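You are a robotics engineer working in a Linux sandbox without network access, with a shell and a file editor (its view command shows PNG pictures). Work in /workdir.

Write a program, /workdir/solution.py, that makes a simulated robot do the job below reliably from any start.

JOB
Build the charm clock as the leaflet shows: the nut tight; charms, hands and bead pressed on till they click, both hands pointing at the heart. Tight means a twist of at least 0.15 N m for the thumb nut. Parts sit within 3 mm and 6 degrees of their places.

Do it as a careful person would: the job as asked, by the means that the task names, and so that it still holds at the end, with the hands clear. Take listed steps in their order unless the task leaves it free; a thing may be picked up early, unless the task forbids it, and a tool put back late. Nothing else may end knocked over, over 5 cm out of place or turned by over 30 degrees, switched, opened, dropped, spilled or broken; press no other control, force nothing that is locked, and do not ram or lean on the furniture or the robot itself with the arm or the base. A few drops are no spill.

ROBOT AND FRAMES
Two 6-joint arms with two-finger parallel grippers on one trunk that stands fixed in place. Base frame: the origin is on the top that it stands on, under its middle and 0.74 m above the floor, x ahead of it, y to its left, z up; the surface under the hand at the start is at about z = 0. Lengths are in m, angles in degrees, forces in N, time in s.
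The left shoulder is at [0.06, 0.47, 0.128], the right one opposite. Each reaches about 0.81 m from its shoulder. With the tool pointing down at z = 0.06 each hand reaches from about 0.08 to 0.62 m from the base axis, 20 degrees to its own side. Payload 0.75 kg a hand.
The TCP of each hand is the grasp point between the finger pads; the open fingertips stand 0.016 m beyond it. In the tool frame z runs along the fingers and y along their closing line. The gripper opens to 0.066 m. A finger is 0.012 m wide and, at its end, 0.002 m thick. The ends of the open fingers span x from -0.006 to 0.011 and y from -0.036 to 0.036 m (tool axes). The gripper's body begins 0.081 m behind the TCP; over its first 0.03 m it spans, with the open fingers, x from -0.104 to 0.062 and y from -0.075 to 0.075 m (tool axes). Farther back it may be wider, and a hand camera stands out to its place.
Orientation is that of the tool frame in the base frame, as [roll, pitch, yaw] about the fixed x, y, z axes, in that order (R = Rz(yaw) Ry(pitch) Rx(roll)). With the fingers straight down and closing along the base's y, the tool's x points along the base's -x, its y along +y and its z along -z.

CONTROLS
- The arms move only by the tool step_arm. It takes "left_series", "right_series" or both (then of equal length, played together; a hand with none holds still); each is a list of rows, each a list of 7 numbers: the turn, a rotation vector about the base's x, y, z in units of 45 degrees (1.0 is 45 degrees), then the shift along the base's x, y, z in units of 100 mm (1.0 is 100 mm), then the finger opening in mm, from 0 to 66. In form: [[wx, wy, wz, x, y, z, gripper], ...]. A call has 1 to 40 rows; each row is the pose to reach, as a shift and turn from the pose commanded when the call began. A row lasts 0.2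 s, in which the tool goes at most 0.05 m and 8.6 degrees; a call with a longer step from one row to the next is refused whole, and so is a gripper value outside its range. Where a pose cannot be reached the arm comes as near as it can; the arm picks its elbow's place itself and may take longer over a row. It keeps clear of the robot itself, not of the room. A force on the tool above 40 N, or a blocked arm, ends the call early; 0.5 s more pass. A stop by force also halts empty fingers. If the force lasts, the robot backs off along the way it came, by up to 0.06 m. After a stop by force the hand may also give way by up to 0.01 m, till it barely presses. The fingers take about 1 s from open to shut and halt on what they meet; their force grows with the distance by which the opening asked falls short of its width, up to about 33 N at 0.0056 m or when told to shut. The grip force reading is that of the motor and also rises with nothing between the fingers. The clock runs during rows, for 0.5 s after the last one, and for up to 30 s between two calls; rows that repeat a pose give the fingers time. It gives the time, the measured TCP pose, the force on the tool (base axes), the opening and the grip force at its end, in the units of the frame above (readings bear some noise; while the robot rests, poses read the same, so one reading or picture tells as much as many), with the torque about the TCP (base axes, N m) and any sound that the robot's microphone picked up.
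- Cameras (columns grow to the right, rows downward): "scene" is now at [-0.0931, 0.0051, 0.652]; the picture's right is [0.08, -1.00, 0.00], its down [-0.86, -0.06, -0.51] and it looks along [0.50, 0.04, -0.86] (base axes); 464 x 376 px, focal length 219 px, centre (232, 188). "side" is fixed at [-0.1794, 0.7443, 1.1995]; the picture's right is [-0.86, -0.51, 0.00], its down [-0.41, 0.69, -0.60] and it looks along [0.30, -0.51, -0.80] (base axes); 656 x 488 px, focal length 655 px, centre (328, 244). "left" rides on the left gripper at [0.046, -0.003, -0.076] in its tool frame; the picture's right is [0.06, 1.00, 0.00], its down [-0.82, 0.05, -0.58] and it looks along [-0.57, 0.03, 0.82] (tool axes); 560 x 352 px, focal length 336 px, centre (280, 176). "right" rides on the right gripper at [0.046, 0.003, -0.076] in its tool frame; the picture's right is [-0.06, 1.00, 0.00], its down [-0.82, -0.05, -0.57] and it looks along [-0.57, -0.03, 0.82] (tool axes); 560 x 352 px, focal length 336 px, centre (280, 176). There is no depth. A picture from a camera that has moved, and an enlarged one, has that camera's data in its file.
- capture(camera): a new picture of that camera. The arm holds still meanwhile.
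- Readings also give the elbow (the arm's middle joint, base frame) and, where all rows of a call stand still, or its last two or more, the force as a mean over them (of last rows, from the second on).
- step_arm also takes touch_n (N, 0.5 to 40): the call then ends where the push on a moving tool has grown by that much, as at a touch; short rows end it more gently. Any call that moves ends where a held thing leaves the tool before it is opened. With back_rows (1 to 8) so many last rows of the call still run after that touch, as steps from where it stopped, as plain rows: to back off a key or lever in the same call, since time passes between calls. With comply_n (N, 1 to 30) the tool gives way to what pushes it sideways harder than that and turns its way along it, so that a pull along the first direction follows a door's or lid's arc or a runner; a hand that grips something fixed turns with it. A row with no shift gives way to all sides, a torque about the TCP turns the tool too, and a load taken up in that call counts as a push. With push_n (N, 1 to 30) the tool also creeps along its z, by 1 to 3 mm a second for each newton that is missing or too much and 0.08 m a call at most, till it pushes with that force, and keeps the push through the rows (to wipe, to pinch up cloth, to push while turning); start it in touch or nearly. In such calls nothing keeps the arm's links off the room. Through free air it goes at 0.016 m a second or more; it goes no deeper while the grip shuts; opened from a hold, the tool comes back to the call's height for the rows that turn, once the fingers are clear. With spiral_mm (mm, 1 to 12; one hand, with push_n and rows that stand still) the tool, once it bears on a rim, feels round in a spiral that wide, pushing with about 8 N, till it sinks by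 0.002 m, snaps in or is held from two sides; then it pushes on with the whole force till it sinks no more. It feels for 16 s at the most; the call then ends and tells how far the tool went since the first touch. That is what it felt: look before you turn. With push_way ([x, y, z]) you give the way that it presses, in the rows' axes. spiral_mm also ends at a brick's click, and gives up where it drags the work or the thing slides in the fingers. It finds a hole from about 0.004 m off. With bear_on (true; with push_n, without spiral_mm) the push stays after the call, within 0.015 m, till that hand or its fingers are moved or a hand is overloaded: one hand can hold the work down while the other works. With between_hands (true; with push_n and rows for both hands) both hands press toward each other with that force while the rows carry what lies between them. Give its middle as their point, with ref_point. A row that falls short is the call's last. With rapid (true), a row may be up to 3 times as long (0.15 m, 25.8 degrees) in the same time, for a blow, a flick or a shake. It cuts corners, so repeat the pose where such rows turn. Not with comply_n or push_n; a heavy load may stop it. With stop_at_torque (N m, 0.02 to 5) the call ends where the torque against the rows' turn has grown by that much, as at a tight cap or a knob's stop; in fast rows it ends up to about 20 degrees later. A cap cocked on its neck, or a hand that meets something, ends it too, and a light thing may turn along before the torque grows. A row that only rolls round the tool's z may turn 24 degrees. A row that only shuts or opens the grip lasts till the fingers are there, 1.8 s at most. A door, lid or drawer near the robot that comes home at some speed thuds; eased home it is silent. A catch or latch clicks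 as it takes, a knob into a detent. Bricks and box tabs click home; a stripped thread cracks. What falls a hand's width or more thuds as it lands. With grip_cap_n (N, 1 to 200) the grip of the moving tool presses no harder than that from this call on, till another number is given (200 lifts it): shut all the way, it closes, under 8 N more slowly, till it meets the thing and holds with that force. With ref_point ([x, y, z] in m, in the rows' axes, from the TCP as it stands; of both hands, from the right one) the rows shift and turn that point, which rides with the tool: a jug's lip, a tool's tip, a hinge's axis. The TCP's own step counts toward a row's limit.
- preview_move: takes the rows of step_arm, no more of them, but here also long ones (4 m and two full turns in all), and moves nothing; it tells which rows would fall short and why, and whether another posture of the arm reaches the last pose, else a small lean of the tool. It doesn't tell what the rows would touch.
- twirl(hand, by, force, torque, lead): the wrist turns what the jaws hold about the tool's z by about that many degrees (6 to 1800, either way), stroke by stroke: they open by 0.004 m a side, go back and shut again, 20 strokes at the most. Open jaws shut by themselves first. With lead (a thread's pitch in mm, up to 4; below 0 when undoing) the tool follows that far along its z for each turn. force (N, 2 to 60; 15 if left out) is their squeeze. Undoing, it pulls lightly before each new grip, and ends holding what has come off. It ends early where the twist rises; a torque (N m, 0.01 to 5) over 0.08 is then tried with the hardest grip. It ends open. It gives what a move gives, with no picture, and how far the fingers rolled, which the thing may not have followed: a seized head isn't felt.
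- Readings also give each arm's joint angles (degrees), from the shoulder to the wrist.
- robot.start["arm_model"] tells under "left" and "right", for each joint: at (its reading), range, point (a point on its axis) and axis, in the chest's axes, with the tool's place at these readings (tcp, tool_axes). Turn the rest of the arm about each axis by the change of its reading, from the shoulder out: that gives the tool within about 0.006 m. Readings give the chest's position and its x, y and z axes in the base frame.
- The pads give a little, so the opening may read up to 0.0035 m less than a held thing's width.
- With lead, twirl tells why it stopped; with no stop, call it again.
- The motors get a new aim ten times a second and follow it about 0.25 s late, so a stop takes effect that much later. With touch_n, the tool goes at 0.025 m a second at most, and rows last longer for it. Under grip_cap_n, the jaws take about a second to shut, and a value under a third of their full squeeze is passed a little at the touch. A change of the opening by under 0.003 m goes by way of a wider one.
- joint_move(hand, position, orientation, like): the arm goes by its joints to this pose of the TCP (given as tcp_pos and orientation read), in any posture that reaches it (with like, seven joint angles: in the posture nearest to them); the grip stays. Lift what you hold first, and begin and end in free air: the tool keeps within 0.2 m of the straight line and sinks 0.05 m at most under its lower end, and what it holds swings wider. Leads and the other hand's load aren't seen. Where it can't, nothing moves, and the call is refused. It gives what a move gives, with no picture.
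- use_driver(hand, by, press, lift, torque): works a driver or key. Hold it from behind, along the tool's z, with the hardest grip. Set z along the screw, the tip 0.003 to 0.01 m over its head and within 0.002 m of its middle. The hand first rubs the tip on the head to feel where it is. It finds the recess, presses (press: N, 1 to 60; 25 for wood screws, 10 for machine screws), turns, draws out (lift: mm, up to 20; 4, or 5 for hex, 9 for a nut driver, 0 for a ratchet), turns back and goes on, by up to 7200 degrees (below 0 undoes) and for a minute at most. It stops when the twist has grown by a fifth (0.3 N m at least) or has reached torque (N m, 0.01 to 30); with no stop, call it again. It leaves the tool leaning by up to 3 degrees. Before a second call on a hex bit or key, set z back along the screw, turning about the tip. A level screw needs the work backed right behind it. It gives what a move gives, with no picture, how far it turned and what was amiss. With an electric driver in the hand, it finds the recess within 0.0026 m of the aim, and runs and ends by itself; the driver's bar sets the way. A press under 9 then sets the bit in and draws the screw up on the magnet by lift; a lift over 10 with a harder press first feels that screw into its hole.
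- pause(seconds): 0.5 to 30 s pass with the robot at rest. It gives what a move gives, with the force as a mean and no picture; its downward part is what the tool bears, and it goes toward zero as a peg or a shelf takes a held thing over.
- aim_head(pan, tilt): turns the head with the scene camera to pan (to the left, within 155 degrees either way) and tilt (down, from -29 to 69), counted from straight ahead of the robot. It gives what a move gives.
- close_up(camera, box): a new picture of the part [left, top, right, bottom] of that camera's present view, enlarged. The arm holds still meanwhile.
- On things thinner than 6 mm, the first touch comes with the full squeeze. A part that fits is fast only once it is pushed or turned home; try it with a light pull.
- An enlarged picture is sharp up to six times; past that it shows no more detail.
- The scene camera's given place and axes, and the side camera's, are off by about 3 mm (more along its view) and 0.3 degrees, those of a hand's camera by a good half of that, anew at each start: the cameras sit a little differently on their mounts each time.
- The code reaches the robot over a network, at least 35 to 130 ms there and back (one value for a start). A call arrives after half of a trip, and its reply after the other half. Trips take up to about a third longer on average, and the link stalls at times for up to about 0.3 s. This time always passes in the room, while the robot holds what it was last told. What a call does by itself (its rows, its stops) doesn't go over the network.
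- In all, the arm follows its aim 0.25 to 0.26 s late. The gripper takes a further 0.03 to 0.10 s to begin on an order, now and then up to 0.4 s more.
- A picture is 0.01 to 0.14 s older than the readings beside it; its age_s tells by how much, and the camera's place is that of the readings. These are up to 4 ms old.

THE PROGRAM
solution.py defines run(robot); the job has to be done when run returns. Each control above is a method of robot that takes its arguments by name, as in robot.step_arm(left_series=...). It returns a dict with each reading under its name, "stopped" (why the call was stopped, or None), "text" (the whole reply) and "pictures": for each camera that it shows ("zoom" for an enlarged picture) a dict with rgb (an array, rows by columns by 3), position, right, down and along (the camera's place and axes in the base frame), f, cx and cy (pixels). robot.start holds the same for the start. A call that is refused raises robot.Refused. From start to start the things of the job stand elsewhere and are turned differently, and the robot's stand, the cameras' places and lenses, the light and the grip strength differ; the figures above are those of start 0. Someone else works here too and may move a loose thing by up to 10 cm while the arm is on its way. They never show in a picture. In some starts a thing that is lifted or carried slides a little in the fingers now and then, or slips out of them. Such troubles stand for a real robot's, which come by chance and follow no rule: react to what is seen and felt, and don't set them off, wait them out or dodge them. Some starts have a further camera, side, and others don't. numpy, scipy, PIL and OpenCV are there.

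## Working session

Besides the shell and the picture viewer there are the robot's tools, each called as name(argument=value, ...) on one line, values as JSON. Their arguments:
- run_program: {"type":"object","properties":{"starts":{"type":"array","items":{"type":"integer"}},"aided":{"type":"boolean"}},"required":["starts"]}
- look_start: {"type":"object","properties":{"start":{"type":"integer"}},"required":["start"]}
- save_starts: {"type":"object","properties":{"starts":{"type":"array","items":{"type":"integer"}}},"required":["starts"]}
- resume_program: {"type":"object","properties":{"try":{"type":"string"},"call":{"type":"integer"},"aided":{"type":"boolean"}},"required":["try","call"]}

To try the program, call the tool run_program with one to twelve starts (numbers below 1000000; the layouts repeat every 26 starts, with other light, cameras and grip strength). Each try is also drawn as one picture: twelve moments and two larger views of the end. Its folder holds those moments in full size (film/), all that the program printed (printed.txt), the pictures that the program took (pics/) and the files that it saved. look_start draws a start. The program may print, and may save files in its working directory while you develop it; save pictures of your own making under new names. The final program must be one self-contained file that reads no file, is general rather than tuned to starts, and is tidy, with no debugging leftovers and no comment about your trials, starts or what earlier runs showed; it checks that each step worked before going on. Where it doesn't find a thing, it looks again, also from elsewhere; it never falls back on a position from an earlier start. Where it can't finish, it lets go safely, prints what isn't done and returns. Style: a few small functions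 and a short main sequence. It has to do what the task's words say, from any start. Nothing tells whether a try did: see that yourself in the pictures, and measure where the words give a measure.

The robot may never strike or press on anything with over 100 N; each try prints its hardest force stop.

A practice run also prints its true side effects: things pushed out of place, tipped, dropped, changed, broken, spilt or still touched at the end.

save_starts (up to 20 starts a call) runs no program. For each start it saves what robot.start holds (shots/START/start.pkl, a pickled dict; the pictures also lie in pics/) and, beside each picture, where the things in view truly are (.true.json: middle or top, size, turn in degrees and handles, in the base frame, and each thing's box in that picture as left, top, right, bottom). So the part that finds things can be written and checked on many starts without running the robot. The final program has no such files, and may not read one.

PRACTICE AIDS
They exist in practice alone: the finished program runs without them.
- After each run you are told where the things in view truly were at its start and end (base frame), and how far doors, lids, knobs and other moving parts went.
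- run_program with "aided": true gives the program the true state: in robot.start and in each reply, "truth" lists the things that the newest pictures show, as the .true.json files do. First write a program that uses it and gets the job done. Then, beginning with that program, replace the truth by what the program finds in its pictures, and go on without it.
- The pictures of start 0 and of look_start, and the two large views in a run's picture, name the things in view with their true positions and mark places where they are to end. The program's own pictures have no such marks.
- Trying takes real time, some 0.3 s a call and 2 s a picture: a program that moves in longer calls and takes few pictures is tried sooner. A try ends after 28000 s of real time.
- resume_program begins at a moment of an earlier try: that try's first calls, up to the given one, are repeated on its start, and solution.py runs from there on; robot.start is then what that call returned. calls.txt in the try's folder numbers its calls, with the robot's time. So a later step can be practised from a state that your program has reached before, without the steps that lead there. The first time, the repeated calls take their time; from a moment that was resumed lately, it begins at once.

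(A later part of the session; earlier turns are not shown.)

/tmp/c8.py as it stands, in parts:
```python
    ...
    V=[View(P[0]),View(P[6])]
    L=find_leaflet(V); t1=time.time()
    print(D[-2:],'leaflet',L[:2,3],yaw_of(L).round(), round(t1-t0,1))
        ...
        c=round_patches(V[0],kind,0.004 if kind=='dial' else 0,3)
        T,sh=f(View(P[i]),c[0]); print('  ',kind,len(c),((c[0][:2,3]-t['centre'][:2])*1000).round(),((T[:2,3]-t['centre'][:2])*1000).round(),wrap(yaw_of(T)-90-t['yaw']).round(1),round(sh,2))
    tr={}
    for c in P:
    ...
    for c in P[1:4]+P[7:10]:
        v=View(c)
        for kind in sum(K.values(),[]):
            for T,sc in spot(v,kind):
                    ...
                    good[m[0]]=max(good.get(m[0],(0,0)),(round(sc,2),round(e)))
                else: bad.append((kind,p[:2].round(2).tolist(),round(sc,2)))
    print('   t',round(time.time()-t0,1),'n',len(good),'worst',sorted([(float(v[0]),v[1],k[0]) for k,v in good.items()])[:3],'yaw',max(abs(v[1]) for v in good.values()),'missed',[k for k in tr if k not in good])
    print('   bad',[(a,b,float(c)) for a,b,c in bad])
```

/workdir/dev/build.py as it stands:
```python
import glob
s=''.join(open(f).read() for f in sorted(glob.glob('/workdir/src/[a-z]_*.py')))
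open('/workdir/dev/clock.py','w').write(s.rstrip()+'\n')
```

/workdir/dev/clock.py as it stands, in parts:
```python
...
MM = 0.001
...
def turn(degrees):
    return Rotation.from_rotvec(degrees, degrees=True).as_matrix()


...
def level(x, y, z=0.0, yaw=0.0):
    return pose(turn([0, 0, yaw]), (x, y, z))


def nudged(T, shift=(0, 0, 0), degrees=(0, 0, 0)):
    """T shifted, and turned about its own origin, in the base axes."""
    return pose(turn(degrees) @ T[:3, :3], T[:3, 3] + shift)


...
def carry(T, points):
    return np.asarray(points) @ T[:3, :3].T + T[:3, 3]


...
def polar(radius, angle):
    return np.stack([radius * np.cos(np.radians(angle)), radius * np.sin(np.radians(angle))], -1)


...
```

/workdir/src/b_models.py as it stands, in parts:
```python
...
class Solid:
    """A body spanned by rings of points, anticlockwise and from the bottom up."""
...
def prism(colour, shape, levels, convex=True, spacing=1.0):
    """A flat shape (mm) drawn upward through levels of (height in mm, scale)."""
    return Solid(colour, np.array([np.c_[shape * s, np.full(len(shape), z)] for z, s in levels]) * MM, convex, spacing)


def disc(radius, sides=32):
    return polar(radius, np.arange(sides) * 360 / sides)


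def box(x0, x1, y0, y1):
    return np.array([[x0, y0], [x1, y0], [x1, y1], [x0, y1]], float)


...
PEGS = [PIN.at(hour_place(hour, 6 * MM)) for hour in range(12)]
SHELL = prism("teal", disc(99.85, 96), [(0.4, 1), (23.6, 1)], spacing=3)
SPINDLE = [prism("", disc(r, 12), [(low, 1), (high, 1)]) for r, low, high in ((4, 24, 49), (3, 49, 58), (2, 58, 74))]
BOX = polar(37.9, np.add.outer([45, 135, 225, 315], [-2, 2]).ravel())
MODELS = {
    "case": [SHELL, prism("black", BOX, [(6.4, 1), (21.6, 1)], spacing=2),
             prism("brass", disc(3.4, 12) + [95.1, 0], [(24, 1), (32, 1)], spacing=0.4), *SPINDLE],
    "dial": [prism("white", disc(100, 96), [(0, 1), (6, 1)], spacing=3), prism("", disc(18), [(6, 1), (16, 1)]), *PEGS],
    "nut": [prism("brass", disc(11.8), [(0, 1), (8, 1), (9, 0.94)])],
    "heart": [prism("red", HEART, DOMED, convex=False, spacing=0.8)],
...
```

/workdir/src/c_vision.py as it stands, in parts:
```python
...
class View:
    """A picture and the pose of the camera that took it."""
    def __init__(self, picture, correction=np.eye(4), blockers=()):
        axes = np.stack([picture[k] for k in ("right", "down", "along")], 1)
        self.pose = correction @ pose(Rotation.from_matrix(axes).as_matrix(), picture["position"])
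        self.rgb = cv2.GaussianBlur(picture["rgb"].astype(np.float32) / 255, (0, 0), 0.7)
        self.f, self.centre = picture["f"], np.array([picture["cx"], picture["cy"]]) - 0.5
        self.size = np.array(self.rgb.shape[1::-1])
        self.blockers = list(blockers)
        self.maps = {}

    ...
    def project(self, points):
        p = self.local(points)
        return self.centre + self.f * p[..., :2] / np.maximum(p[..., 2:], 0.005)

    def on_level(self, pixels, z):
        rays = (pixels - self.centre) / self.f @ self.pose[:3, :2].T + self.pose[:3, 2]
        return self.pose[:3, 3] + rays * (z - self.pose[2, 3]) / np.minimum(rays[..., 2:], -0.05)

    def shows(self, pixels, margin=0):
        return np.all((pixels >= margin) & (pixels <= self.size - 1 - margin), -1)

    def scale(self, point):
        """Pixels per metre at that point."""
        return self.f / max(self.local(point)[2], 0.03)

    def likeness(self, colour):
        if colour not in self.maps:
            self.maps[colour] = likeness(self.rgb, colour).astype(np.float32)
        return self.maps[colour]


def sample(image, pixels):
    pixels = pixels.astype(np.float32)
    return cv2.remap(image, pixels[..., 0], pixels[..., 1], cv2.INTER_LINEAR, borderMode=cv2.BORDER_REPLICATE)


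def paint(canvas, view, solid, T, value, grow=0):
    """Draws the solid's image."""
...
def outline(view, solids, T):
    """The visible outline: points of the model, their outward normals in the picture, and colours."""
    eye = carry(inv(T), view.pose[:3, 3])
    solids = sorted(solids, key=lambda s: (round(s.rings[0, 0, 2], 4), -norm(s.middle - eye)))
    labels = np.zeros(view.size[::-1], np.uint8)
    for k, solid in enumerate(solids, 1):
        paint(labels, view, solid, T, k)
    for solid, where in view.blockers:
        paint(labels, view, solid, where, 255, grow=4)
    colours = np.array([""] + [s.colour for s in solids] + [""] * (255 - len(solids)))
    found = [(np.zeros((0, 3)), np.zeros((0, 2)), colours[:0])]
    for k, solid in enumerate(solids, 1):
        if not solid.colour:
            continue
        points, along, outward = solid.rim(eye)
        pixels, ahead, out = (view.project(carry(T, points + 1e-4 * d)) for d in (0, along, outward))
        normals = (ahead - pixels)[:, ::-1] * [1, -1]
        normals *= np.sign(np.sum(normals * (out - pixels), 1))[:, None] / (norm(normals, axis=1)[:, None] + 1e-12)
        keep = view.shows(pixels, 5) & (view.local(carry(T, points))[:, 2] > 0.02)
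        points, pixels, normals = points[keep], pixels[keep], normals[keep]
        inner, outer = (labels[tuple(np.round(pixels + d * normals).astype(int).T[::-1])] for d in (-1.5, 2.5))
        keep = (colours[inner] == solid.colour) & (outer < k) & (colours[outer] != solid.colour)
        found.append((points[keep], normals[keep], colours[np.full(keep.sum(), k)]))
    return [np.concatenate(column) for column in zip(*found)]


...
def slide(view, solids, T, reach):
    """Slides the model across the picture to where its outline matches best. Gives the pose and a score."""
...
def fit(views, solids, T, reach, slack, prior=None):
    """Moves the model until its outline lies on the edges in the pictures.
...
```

View /tmp/m.png

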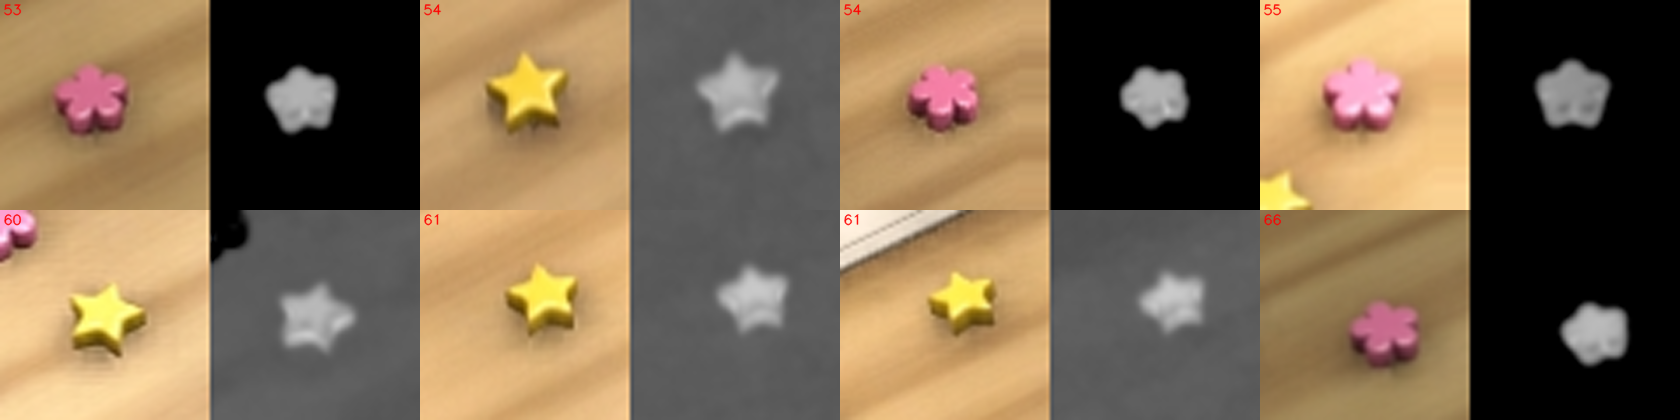

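```bash
cd /workdir && cat > src/d_finding.py <<'E'


# ---------------------------------------------------------------- finding the parts

# For each kind: its colour, radius and height (mm), and the turn after which it looks the same.
LOOKS = {
    "case": ("teal", 100, 24, 360), "dial": ("white", 100, 16, 360), "nut": ("brass", 12, 9, 0),
    "heart": ("red", 12, 12, 360), "star": ("yellow", 11, 12, 72),
    "blue flower": ("blue", 14, 12, 72), "pink flower": ("pink", 14, 12, 72),
    "hour hand": ("black", 8, 9, 360), "minute hand": ("orange", 8, 9, 360), "bead": ("green", 8, 12, 0),
}
HUES = {"red": (-10, 14), "orange": (12, 34), "brass": (30, 60), "yellow": (42, 75),
        "green": (80, 150), "blue": (200, 250), "pink": (-65, -9)}


def contrast(view, colour, inside, outside):
    """How clearly each inner point has more of the colour than its outer one; 0 where that isn't seen."""
    inside, outside = view.project(inside), view.project(outside)
    image, flat = view.likeness(colour), (-1, inside.shape[-2], 2)
    fall = sample(image, inside.reshape(flat)) - sample(image, outside.reshape(flat))
    return np.tanh(np.maximum(fall.reshape(inside.shape[:-1]), -0.3)) * view.shows(inside) * view.shows(outside)


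def round_patches(view, kind, z, most):
    """The places at height z where a patch of that kind's colour and size stands out."""
    colour, radius, height, _ = LOOKS[kind]
    pixels = np.stack(np.meshgrid(*(np.arange(0, n, 3) for n in view.size)), -1)
    middles = view.on_level(pixels, z + height * MM / 2)
    inner, outer = max(0.55 * radius, radius - 14), radius + 4 + 0.4 * min(height, radius)
    score = np.mean([contrast(view, colour, middles + way * inner, middles + way * outer)
                     for way in np.c_[disc(MM, 12), np.zeros(12)]], 0)
    score = cv2.GaussianBlur(score, (0, 0), 1) * (view.hidden()[::3, ::3] == 0)
    score *= np.all(np.abs(middles[..., :2] - [0.3, 0]) < [0.38, 0.7], -1)
    peaks = (score == cv2.dilate(score, np.ones((9, 9)))) & (score > 0.3)
    return [level(x, y, z) for x, y, _ in middles[peaks][np.argsort(-score[peaks])][:most]]


def resemblance(view, kind, T):
    """How well the model at T covers a patch of its own colour, from 0 to 1."""
    colour, inside, around = LOOKS[kind][0], *np.zeros((2, *view.size[::-1]), np.uint8)
    for solid in MODELS[kind]:
        paint(inside, view, solid, T, 1)
        paint(around, view, solid, T, 1, grow=int(7 * MM * view.scale(T[:3, 3])) + 1)
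    seen = (around > 0) & (view.hidden() == 0)
    values, rgb, inside = view.likeness(colour)[seen], view.rgb[seen], inside[seen] > 0
    if min(inside.sum(), (~inside).sum()) < 20:
        return 0.0
    high, low = np.percentile(values[inside], 65), np.median(values[~inside])
    patch = values > (high + low) / 2
    if high < low + 0.3 or not np.any(patch & inside):
        return 0.0
    hue, strength, _ = cv2.cvtColor(np.median(rgb[patch & inside], 0)[None, None], cv2.COLOR_RGB2HSV)[0, 0]
    first, last = HUES.get(colour, (0, 360))
    if (hue - first) % 360 > last - first or (strength < 0.15 if colour in HUES else strength > 0.35):
        return 0.0
    return np.sum(patch & inside) / np.sum(patch | inside)


def identify(view, kind, T, reach=0.005):
    """Tries that kind's model at T, turned every way. Gives the best pose and its score."""
    solids, period = MODELS[kind], LOOKS[kind][3]
    yaws = np.arange(0, max(period, 1), 18 if period == 72 else 30)
    if "hand" in kind:
        yaws, line = np.arange(0, 360, 2), np.linspace(0.014, 0.042, 8)[:, None] * [1, 0, 0] + [0, 0, 0.002]
        middle, *sides = (np.array([carry(nudged(T, degrees=(0, 0, a)), line + [0, y, 0]) for a in yaws])
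                          for y in (0, 0.009, -0.009))
        yaws = [yaws[np.minimum(*(contrast(view, solids[0].colour, middle, s) for s in sides)).sum(1).argmax()]]
    T, _ = max((slide(view, solids, nudged(T, degrees=(0, 0, a)), reach) for a in yaws), key=lambda found: found[1])
    T, share = fit([view], solids, T, 0.002, [0.02, 0.02, 0.004, 1, 1, 20])
    score = np.sqrt(share) * resemblance(view, kind, T)
    if kind == "nut":
        top = carry(T, np.c_[disc(7.5 * MM, 12), np.full(12, 9 * MM)])
        score *= contrast(view, "black", 0.2 * top + 0.8 * top.mean(0), top).mean() > 0.15
    return T, score


def spot(view, kind, z=0.0):
    """The small parts of that kind that lie at height z in the picture, with their scores."""
    found = [identify(view, kind, T) for T in round_patches(view, kind, z, 7)
             if "hand" in kind or resemblance(view, kind, T)]
    return [(T, score) for T, score in found if score > 0.4]


def find_case(view, T):
    """The case near T, turned by its square movement and its pin."""
    slack = [0.02, 0.02, 0.004, 0.2, 0.2, 5]
    T = fit([view], [SHELL], slide(view, [SHELL], T, 0.02)[0], 0.005, slack)[0]
    T, _ = max((slide(view, [MOVEMENT], nudged(T, degrees=(0, 0, a)), 0.002) for a in range(0, 90, 4)), key=lambda f: f[1])
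    T = fit([view], [SHELL, MOVEMENT], T, 0.003, slack)[0]
    pin, *sides = (np.array([np.c_[np.full((4, 2), polar(95 * MM, quarter + a)), np.arange(25, 33, 2) * MM]
                             for quarter in (0, 90, 180, 270)]) for a in (0, 4, -4))
    evidence = sum(contrast(view, "brass", carry(T, pin), carry(T, side)).sum(1) for side in sides)
    return fit([view], MODELS["case"], T @ level(0, 0, 0, 90 * evidence.argmax()), 0.002, slack)


def find_dial(view, T):
    """The dial near T, turned by its pegs, its notch and the two figures of its twelve."""
    plate, slack = MODELS["dial"][:1], [0.02, 0.02, 0.01, 6, 6, 5]
    T = fit([view], plate, slide(view, plate, T, 0.02)[0], 0.012, slack)[0]
    T, _ = max((slide(view, PEGS, nudged(T, degrees=(0, 0, a)), 0.003) for a in range(0, 30, 3)), key=lambda f: f[1])
    T, share = fit([view], MODELS["dial"], T, 0.004, slack)

    def darkness(hour, x, y):
        points = np.stack(np.meshgrid(np.linspace(*x, 12), np.linspace(*y, 12), 6), -1)[:, :, 0] * MM
        return -sample(view.likeness("white"), view.project(carry(T @ level(0, 0, 0, -30 * hour), points))).mean()

    hour = max(range(12), key=lambda h: darkness(h, (92, 97), (-3, 3)) - darkness(h, (84, 88), (-3, 3))
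               + 3 * darkness(h, (38, 50), (-9, 9)) + sum(darkness(h + k, (38, 50), (-4, 4)) for k in (3, 6, 9)))
    return T @ level(0, 0, 0, -30 * hour), share


def find_leaflet(view):
    """The middle of the leaflet's foot, with x toward its back; None if there is none."""
    y, z = np.linspace(-0.2, 0.2, 15), np.linspace(0.01, 0.1, 5)
    inside = np.vstack([np.c_[0 * y + 0.003, y, 0 * y + 0.005], *(np.c_[z * LEAN, 0 * z + s, z] for s in (0.204, -0.204))])
    outside = np.vstack([np.c_[0 * y - 0.008, y, 0 * y], *(np.c_[z * LEAN, 0 * z + s, z] for s in (0.222, -0.222))])
    places = np.stack(np.meshgrid(np.arange(0.3, 0.75, 0.005), np.arange(-0.35, 0.35, 0.01), 0), -1).reshape(-1, 1, 3)
    best = (0.3, None)
    for yaw in np.arange(-30, 31, 2):
        R = turn([0, 0, yaw]).T
        score = contrast(view, "white", places + inside @ R, places + outside @ R).mean(1)
        best = max(best, (score.max(), level(*places[score.argmax(), 0], yaw)), key=lambda found: found[0])
    return best[1]
E
python3 - <<'E'
s=open('/workdir/src/c_vision.py').read()
s=s.replace('''    def likeness(self, colour):''','''    def hidden(self):
        """255 where something stands in the way."""
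        if self.mask is None:
            self.mask = np.zeros(self.size[::-1], np.uint8)
            for solid, T in self.blockers:
                paint(self.mask, self, solid, T, 255, grow=3)
        return self.mask

    def likeness(self, colour):''')
s=s.replace("self.maps = {}","self.maps, self.mask = {}, None")
s=s.replace('''    for solid, where in view.blockers:
        paint(labels, view, solid, where, 255, grow=4)
''','''    labels |= view.hidden()
''')
open('/workdir/src/c_vision.py','w').write(s)
s=open('/workdir/src/b_models.py').read()
s=s.replace('BOX = polar(37.9, np.add.outer([45, 135, 225, 315], [-2, 2]).ravel())\n','''MOVEMENT = prism("black", polar(37.9, np.add.outer([45, 135, 225, 315], [-2, 2]).ravel()), [(6.4, 1), (21.6, 1)], spacing=2)
LEAN = np.tan(np.radians(30))
LEAFLET = Solid("", np.array([np.c_[box(z * LEAN, z * LEAN + 0.004, -0.215, 0.215), np.full(4, z)] for z in (0, 0.27)]), spacing=50)
''').replace('''prism("black", BOX, [(6.4, 1), (21.6, 1)], spacing=2),
             prism''','''MOVEMENT, prism''')
open('/workdir/src/b_models.py','w').write(s)
s=open('/tmp/c8.py').read()
s=s.replace("L=find_leaflet(V)","L=find_leaflet(V[1])").replace("v=View(c)\n","v=View(c,blockers=[(LEAFLET,L)])\n")
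s=s.replace("else: bad.append((kind,p[:2].round(2).tolist(),round(sc,2)))","else: bad.append((kind,p[:2].round(2).tolist(),round(sc,2)))\n    bad=list({(a,round(b[0]*25),round(b[1]*25)):(a,b,c) for a,b,c in sorted(bad,key=lambda x:x[2])}.values())")
s=s.replace("print('  ',kind,len(c)","print('  ',kind,end='');print(len(c)").replace("round(sh,2))\n","round(sh,2),end='')\n")
open('/tmp/c8.py','w').write(s)
E
python3 dev/build.py; timeout 560 python3 /tmp/c8.py
```

```text
53 leaflet [ 0.48 -0.04] 0.0 1.4
   case3 [ 8. 12.] [3. 7.] 0.4 0.97   dial3 [5. 6.] [1. 7.] 0.8 0.97   t 9.0 n 14 worst [(0.74, -1, 'star charm'), (0.74, 1, 'star charm'), (0.75, 0, 'star charm')] yaw 1 missed []
   bad [('blue flower', [0.59, 0.42], 0.42), ('bead', [0.51, -0.45], 0.43), ('hour hand', [0.17, 0.64], 0.42), ('heart', [0.58, 0.54], 0.45), ('heart', [0.66, 0.6], 0.45), ('heart', [0.58, 0.53], 0.48), ('hour hand', [0.62, -0.44], 0.48), ('minute hand', [0.04, 0.26], 0.55), ('bead', [0.37, -0.15], 0.73), ('blue flower', [0.17, -0.69], 0.75), ('minute hand', [0.04, 0.27], 0.88)]
54 leaflet [ 0.5  -0.23] -2.0 1.3
   case3 [ 9. -8.] [-0. -2.] 0.3 0.84   dial3 [3. 1.] [ 0. -3.] 0.7 0.97   t 8.3 n 14 worst [(0.71, -1, 'star charm'), (0.73, 0, 'star charm'), (0.77, -1, 'star charm')] yaw 1 missed []
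   bad [('blue flower', [0.65, 0.32], 0.42), ('hour hand', [0.33, 0.54], 0.44), ('heart', [0.64, 0.43], 0.47), ('bead', [0.41, -0.34], 0.67)]
55 leaflet [ 0.47 -0.06] -4.0 1.4
   case3 [ 7. -0.] [0. 0.] 0.1 0.96   dial3 [11.  5.] [-0. -1.] -0.3 0.98   t 10.1 n 14 worst [(0.71, -1, 'star charm'), (0.72, 0, 'star charm'), (0.76, 2, 'heart charm')] yaw 2 missed []
   bad [('blue flower', [0.68, 0.41], 0.41), ('blue flower', [0.59, 0.36], 0.41), ('hour hand', [0.12, 0.01], 0.43), ('bead', [0.51, -0.5], 0.42), ('minute hand', [0.5, -0.54], 0.43), ('minute hand', [0.16, 0.34], 0.83), ('heart', [0.58, 0.48], 0.48), ('heart', [0.67, 0.54], 0.45), ('minute hand', [0.51, -0.55], 0.47), ('hour hand', [0.62, -0.49], 0.49), ('bead', [0.34, -0.17], 0.72)]
57 leaflet [ 0.53 -0.04] -4.0 2.1
   case3 [13. -1.] [-1.  2.] -0.1 0.85   dial3 [-0.  1.] [-1.  1.] 0.1 0.98   t 9.0 n 15 worst [(0.53, 1, 'star charm'), (0.58, 1, 'heart charm'), (0.72, 0, 'centre bead')] yaw 2 missed []
   bad [('bead', [0.6, -0.5], 0.41), ('blue flower', [0.69, 0.35], 0.43), ('star', [0.18, 0.13], 0.43), ('hour hand', [0.0, 0.49], 0.43), ('hour hand', [0.06, 0.56], 0.44), ('hour hand', [0.22, 0.28], 0.45), ('hour hand', [0.19, 0.34], 0.45), ('hour hand', [-0.07, -0.21], 0.45), ('heart', [0.68, 0.48], 0.48)]
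60 leaflet [ 0.575 -0.09 ] 0.0 1.4
   case3 [ 5. -4.] [1. 1.] 0.3 0.87   dial3 [-3. -3.] [-0.  1.] 0.4 0.97   t 7.5 n 14 worst [(0.72, -1, 'star charm'), (0.76, 0, 'heart charm'), (0.79, 0, 'star charm')] yaw 2 missed []
   bad [('bead', [0.61, -0.5], 0.45), ('hour hand', [0.17, 0.59], 0.43), ('minute hand', [0.61, -0.55], 0.45), ('hour hand', [0.02, -0.44], 0.45), ('heart', [0.68, 0.48], 0.47), ('hour hand', [0.06, 0.53], 0.47), ('hour hand', [-0.07, -0.24], 0.48), ('bead', [0.47, -0.24], 0.71)]
61 leaflet [ 0.56 -0.2 ] 2.0 1.6
   case3 [13. -5.] [ 5. -6.] -0.4 0.92   dial3 [16. -2.] [ 6. -6.] -0.4 0.99   t 7.3 n 14 worst [(0.72, 0, 'star charm'), (0.74, 0, 'star charm'), (0.8, -2, 'heart charm')] yaw 2 missed []
   bad [('hour hand', [0.2, 0.58], 0.42), ('hour hand', [0.68, -0.5], 0.41), ('bead', [0.61, -0.7], 0.41), ('minute hand', [0.61, -0.56], 0.43), ('hour hand', [0.25, -0.06], 0.43), ('hour hand', [0.0, 0.49], 0.48), ('bead', [0.5, -0.07], 0.75)]
64 leaflet [ 0.52 -0.07] 2.0 1.3
   case3 [6. 3.] [2. 1.] 0.4 0.92   dial3 [3. 3.] [3. 0.] -0.2 0.95   t 8.8 n 14 worst [(0.7, 0, 'centre bead'), (0.77, -1, 'flower charm'), (0.77, 0, 'star charm')] yaw 1 missed []
   bad [('blue flower', [0.64, 0.42], 0.4), ('bead', [0.55, -0.46], 0.42), ('hour hand', [0.22, 0.64], 0.43), ('heart', [0.64, 0.53], 0.44), ('hour hand', [0.02, -0.44], 0.45), ('bead', [0.56, -0.45], 0.46), ('blue flower', [0.2, -0.68], 0.48), ('heart', [0.63, 0.5], 0.54)]
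66 leaflet [ 0.465 -0.09 ] 0.0 1.4
   case2 [ -1. -10.] [-0. -7.] -0.4 0.86   dial3 [ -3. -11.] [ 2. -7.] 0.1 0.93   t 8.3 n 14 worst [(0.71, 0, 'star charm'), (0.75, 0, 'star charm'), (0.76, -1, 'flower charm')] yaw 1 missed []
   bad [('hour hand', [0.59, -0.49], 0.45), ('bead', [0.49, -0.68], 0.41), ('blue flower', [0.66, 0.39], 0.42), ('hour hand', [0.21, 0.57], 0.43), ('hour hand', [0.23, 0.57], 0.43), ('hour hand', [0.18, 0.57], 0.43), ('bead', [0.5, -0.5], 0.43), ('hour hand', [0.16, -0.01], 0.47), ('heart', [0.65, 0.51], 0.46), ('heart', [0.57, 0.46], 0.46), ('heart', [0.64, 0.49], 0.52), ('bead', [0.39, -0.15], 0.74)]
72 leaflet [ 0.58 -0.09] 0.0 1.4
   case3 [17.  5.] [2. 5.] -0.0 0.88   dial3 [5. 9.] [0. 5.] 0.5 0.95   t 7.1 n 14 worst [(0.73, 0, 'star charm'), (0.75, -1, 'flower charm'), (0.76, -1, 'star charm')] yaw 2 missed []
   bad [('heart', [0.69, 0.48], 0.4), ('hour hand', [0.17, 0.6], 0.42), ('hour hand', [0.22, 0.6], 0.42), ('hour hand', [0.28, 0.6], 0.42), ('hour hand', [0.44, 0.6], 0.45), ('bead', [0.47, -0.23], 0.72)]
75 leaflet [ 0.58 -0.09] 0.0 1.3
   case3 [ 4. -4.] [-0.  2.] -0.5 0.89   dial3 [-5.  2.] [-1.  1.] -0.2 0.99   t 7.3 n 14 worst [(0.71, -1, 'star charm'), (0.72, 0, 'star charm'), (0.77, 0, 'thumb nut')] yaw 2 missed []
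   bad [('blue flower', [0.68, 0.36], 0.4), ('hour hand', [0.21, 0.59], 0.42), ('bead', [0.61, -0.5], 0.42), ('heart', [0.68, 0.48], 0.47), ('blue flower', [0.03, -0.03], 0.51), ('bead', [0.49, -0.17], 0.7)]
```

```bash
cd /workdir && python3 - <<'E'
import pickle,numpy as np
np.set_printoptions(precision=4,suppress=True,linewidth=170)
log=pickle.load(open('runs/015_start0/log.pkl','rb'))
for e in log:
    if 'snap' in e[3].get('text',''): print({k:v for k,v in e[3].items() if not k.startswith(('left','right','truth','text'))}); break
for e in log:
    if e[1]=='capture': print(list(e[3].keys()), e[3]['text'][:300]); break
log=pickle.load(open('runs/017_start53/log.pkl','rb'))
for e in log:
    if e[1]=='close_up': print(list(e[3].keys())); break
s=pickle.load(open('shots/0/start.pkl','rb'))
m=s['arm_model']['right']
for k in m: print(k,np.array(m[k]).tolist())
print([k for k in s])
for k in range(0,26,3):
    s=pickle.load(open(f'shots/{k}/start.pkl','rb')); print(k,np.array(s['arm_model']['right']['point'][1]),s['pictures']['scene']['f'],s['pictures']['left']['f'],np.array(s['pictures']['scene']['position']),s['head pan, tilt'])
E
grep -l preview runs/*/calls.txt; grep -h -A3 "preview" runs/*/printed.txt | head
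```

```text
{'stopped': None, 't': 154.6, 'chest position': [0.0001, -0.0001, 0.1279], 'chest axes': [[1.0, 0.0, 0.0], [0.0, 1.0, 0.0], [0.0, 0.0, 1.0]], 'head pan, tilt': [4.3, 59.6], 'heard': 'snap', 'pictures': {}}
['stopped', 'text', 'taken', 'truth', 'pictures'] taken
['stopped', 'text', '2.74 times; it has an f, cx and cy of its own', 'truth', 'pictures']
at [19.11, -2.54, 0.0, 84.41, 0.08, 99.0, 19.0]
range [[-175.0, 175.0], [-104.0, 70.0], [0.0, 0.0], [2.0, 178.0], [-175.0, 175.0], [-105.0, 126.0], [-175.0, 175.0]]
point [[0.06, -0.47, -0.048], [0.06, -0.47, 0.0], [0.06, -0.47, 0.0], [0.1037, -0.4549, 0.3024], [0.2907, -0.39, 0.3307], [0.3843, -0.3576, 0.3448], [0.3827, -0.358, 0.2401]]
axis [[0.0, 0.0, 1.0], [-0.3275, 0.9449, 0.0], [0.0, 0.0, 0.0], [-0.3275, 0.9449, 0.0], [0.9354, 0.3242, 0.1415], [-0.3276, 0.9448, 0.0014], [-0.0148, -0.0036, -0.9999]]
slides [False, False, False, False, False, False, False]
tcp [0.3814, -0.3583, 0.1451]
tool_axes [[-0.9999, -0.0013, 0.014], [-0.0014, 1.0, -0.0036], [-0.014, -0.0036, -0.9999]]
['stopped', 'text', 't', 'left_tcp_pos', 'left_orientation', 'left_wrist_force', 'left_wrist_torque', 'left_width', 'left_grasp_force', 'left_joint angles', 'left_elbow', 'right_tcp_pos', 'right_orientation', 'right_wrist_force', 'right_wrist_torque', 'right_width', 'right_grasp_force', 'right_joint angles', 'right_elbow', 'chest position', 'chest axes', 'head pan, tilt', 'pictures', 'arm_model']
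0 [ 0.06 -0.47  0.  ] 218.7 335.7 [-0.0931  0.0051  0.652 ] [4.3, 59.6]
3 [ 0.06 -0.47  0.  ] 179.9 335.7 [-0.0976 -0.0044  0.6476] [-4.0, 63.5]
6 [ 0.06 -0.47  0.  ] 219.5 335.7 [-0.0954 -0.0008  0.6495] [-0.6, 61.8]
9 [ 0.06 -0.47  0.  ] 212.0 335.7 [-0.083  -0.0063  0.6646] [-4.7, 49.7]
12 [ 0.06 -0.47  0.  ] 238.8 335.7 [-0.1003  0.0012  0.6451] [1.3, 65.8]
15 [ 0.06 -0.47  0.  ] 217.1 335.7 [-0.0936 -0.0001  0.6513] [-0.1, 60.2]
18 [ 0.06 -0.47  0.  ] 225.9 335.7 [-0.0947  0.0202  0.6533] [17.2, 58.5]
21 [ 0.06 -0.47  0.  ] 221.3 335.7 [-0.0888  0.0012  0.6565] [1.0, 55.9]
24 [ 0.06 -0.47  0.  ] 226.2 335.7 [-0.098   0.0075  0.6475] [6.9, 63.6]
```

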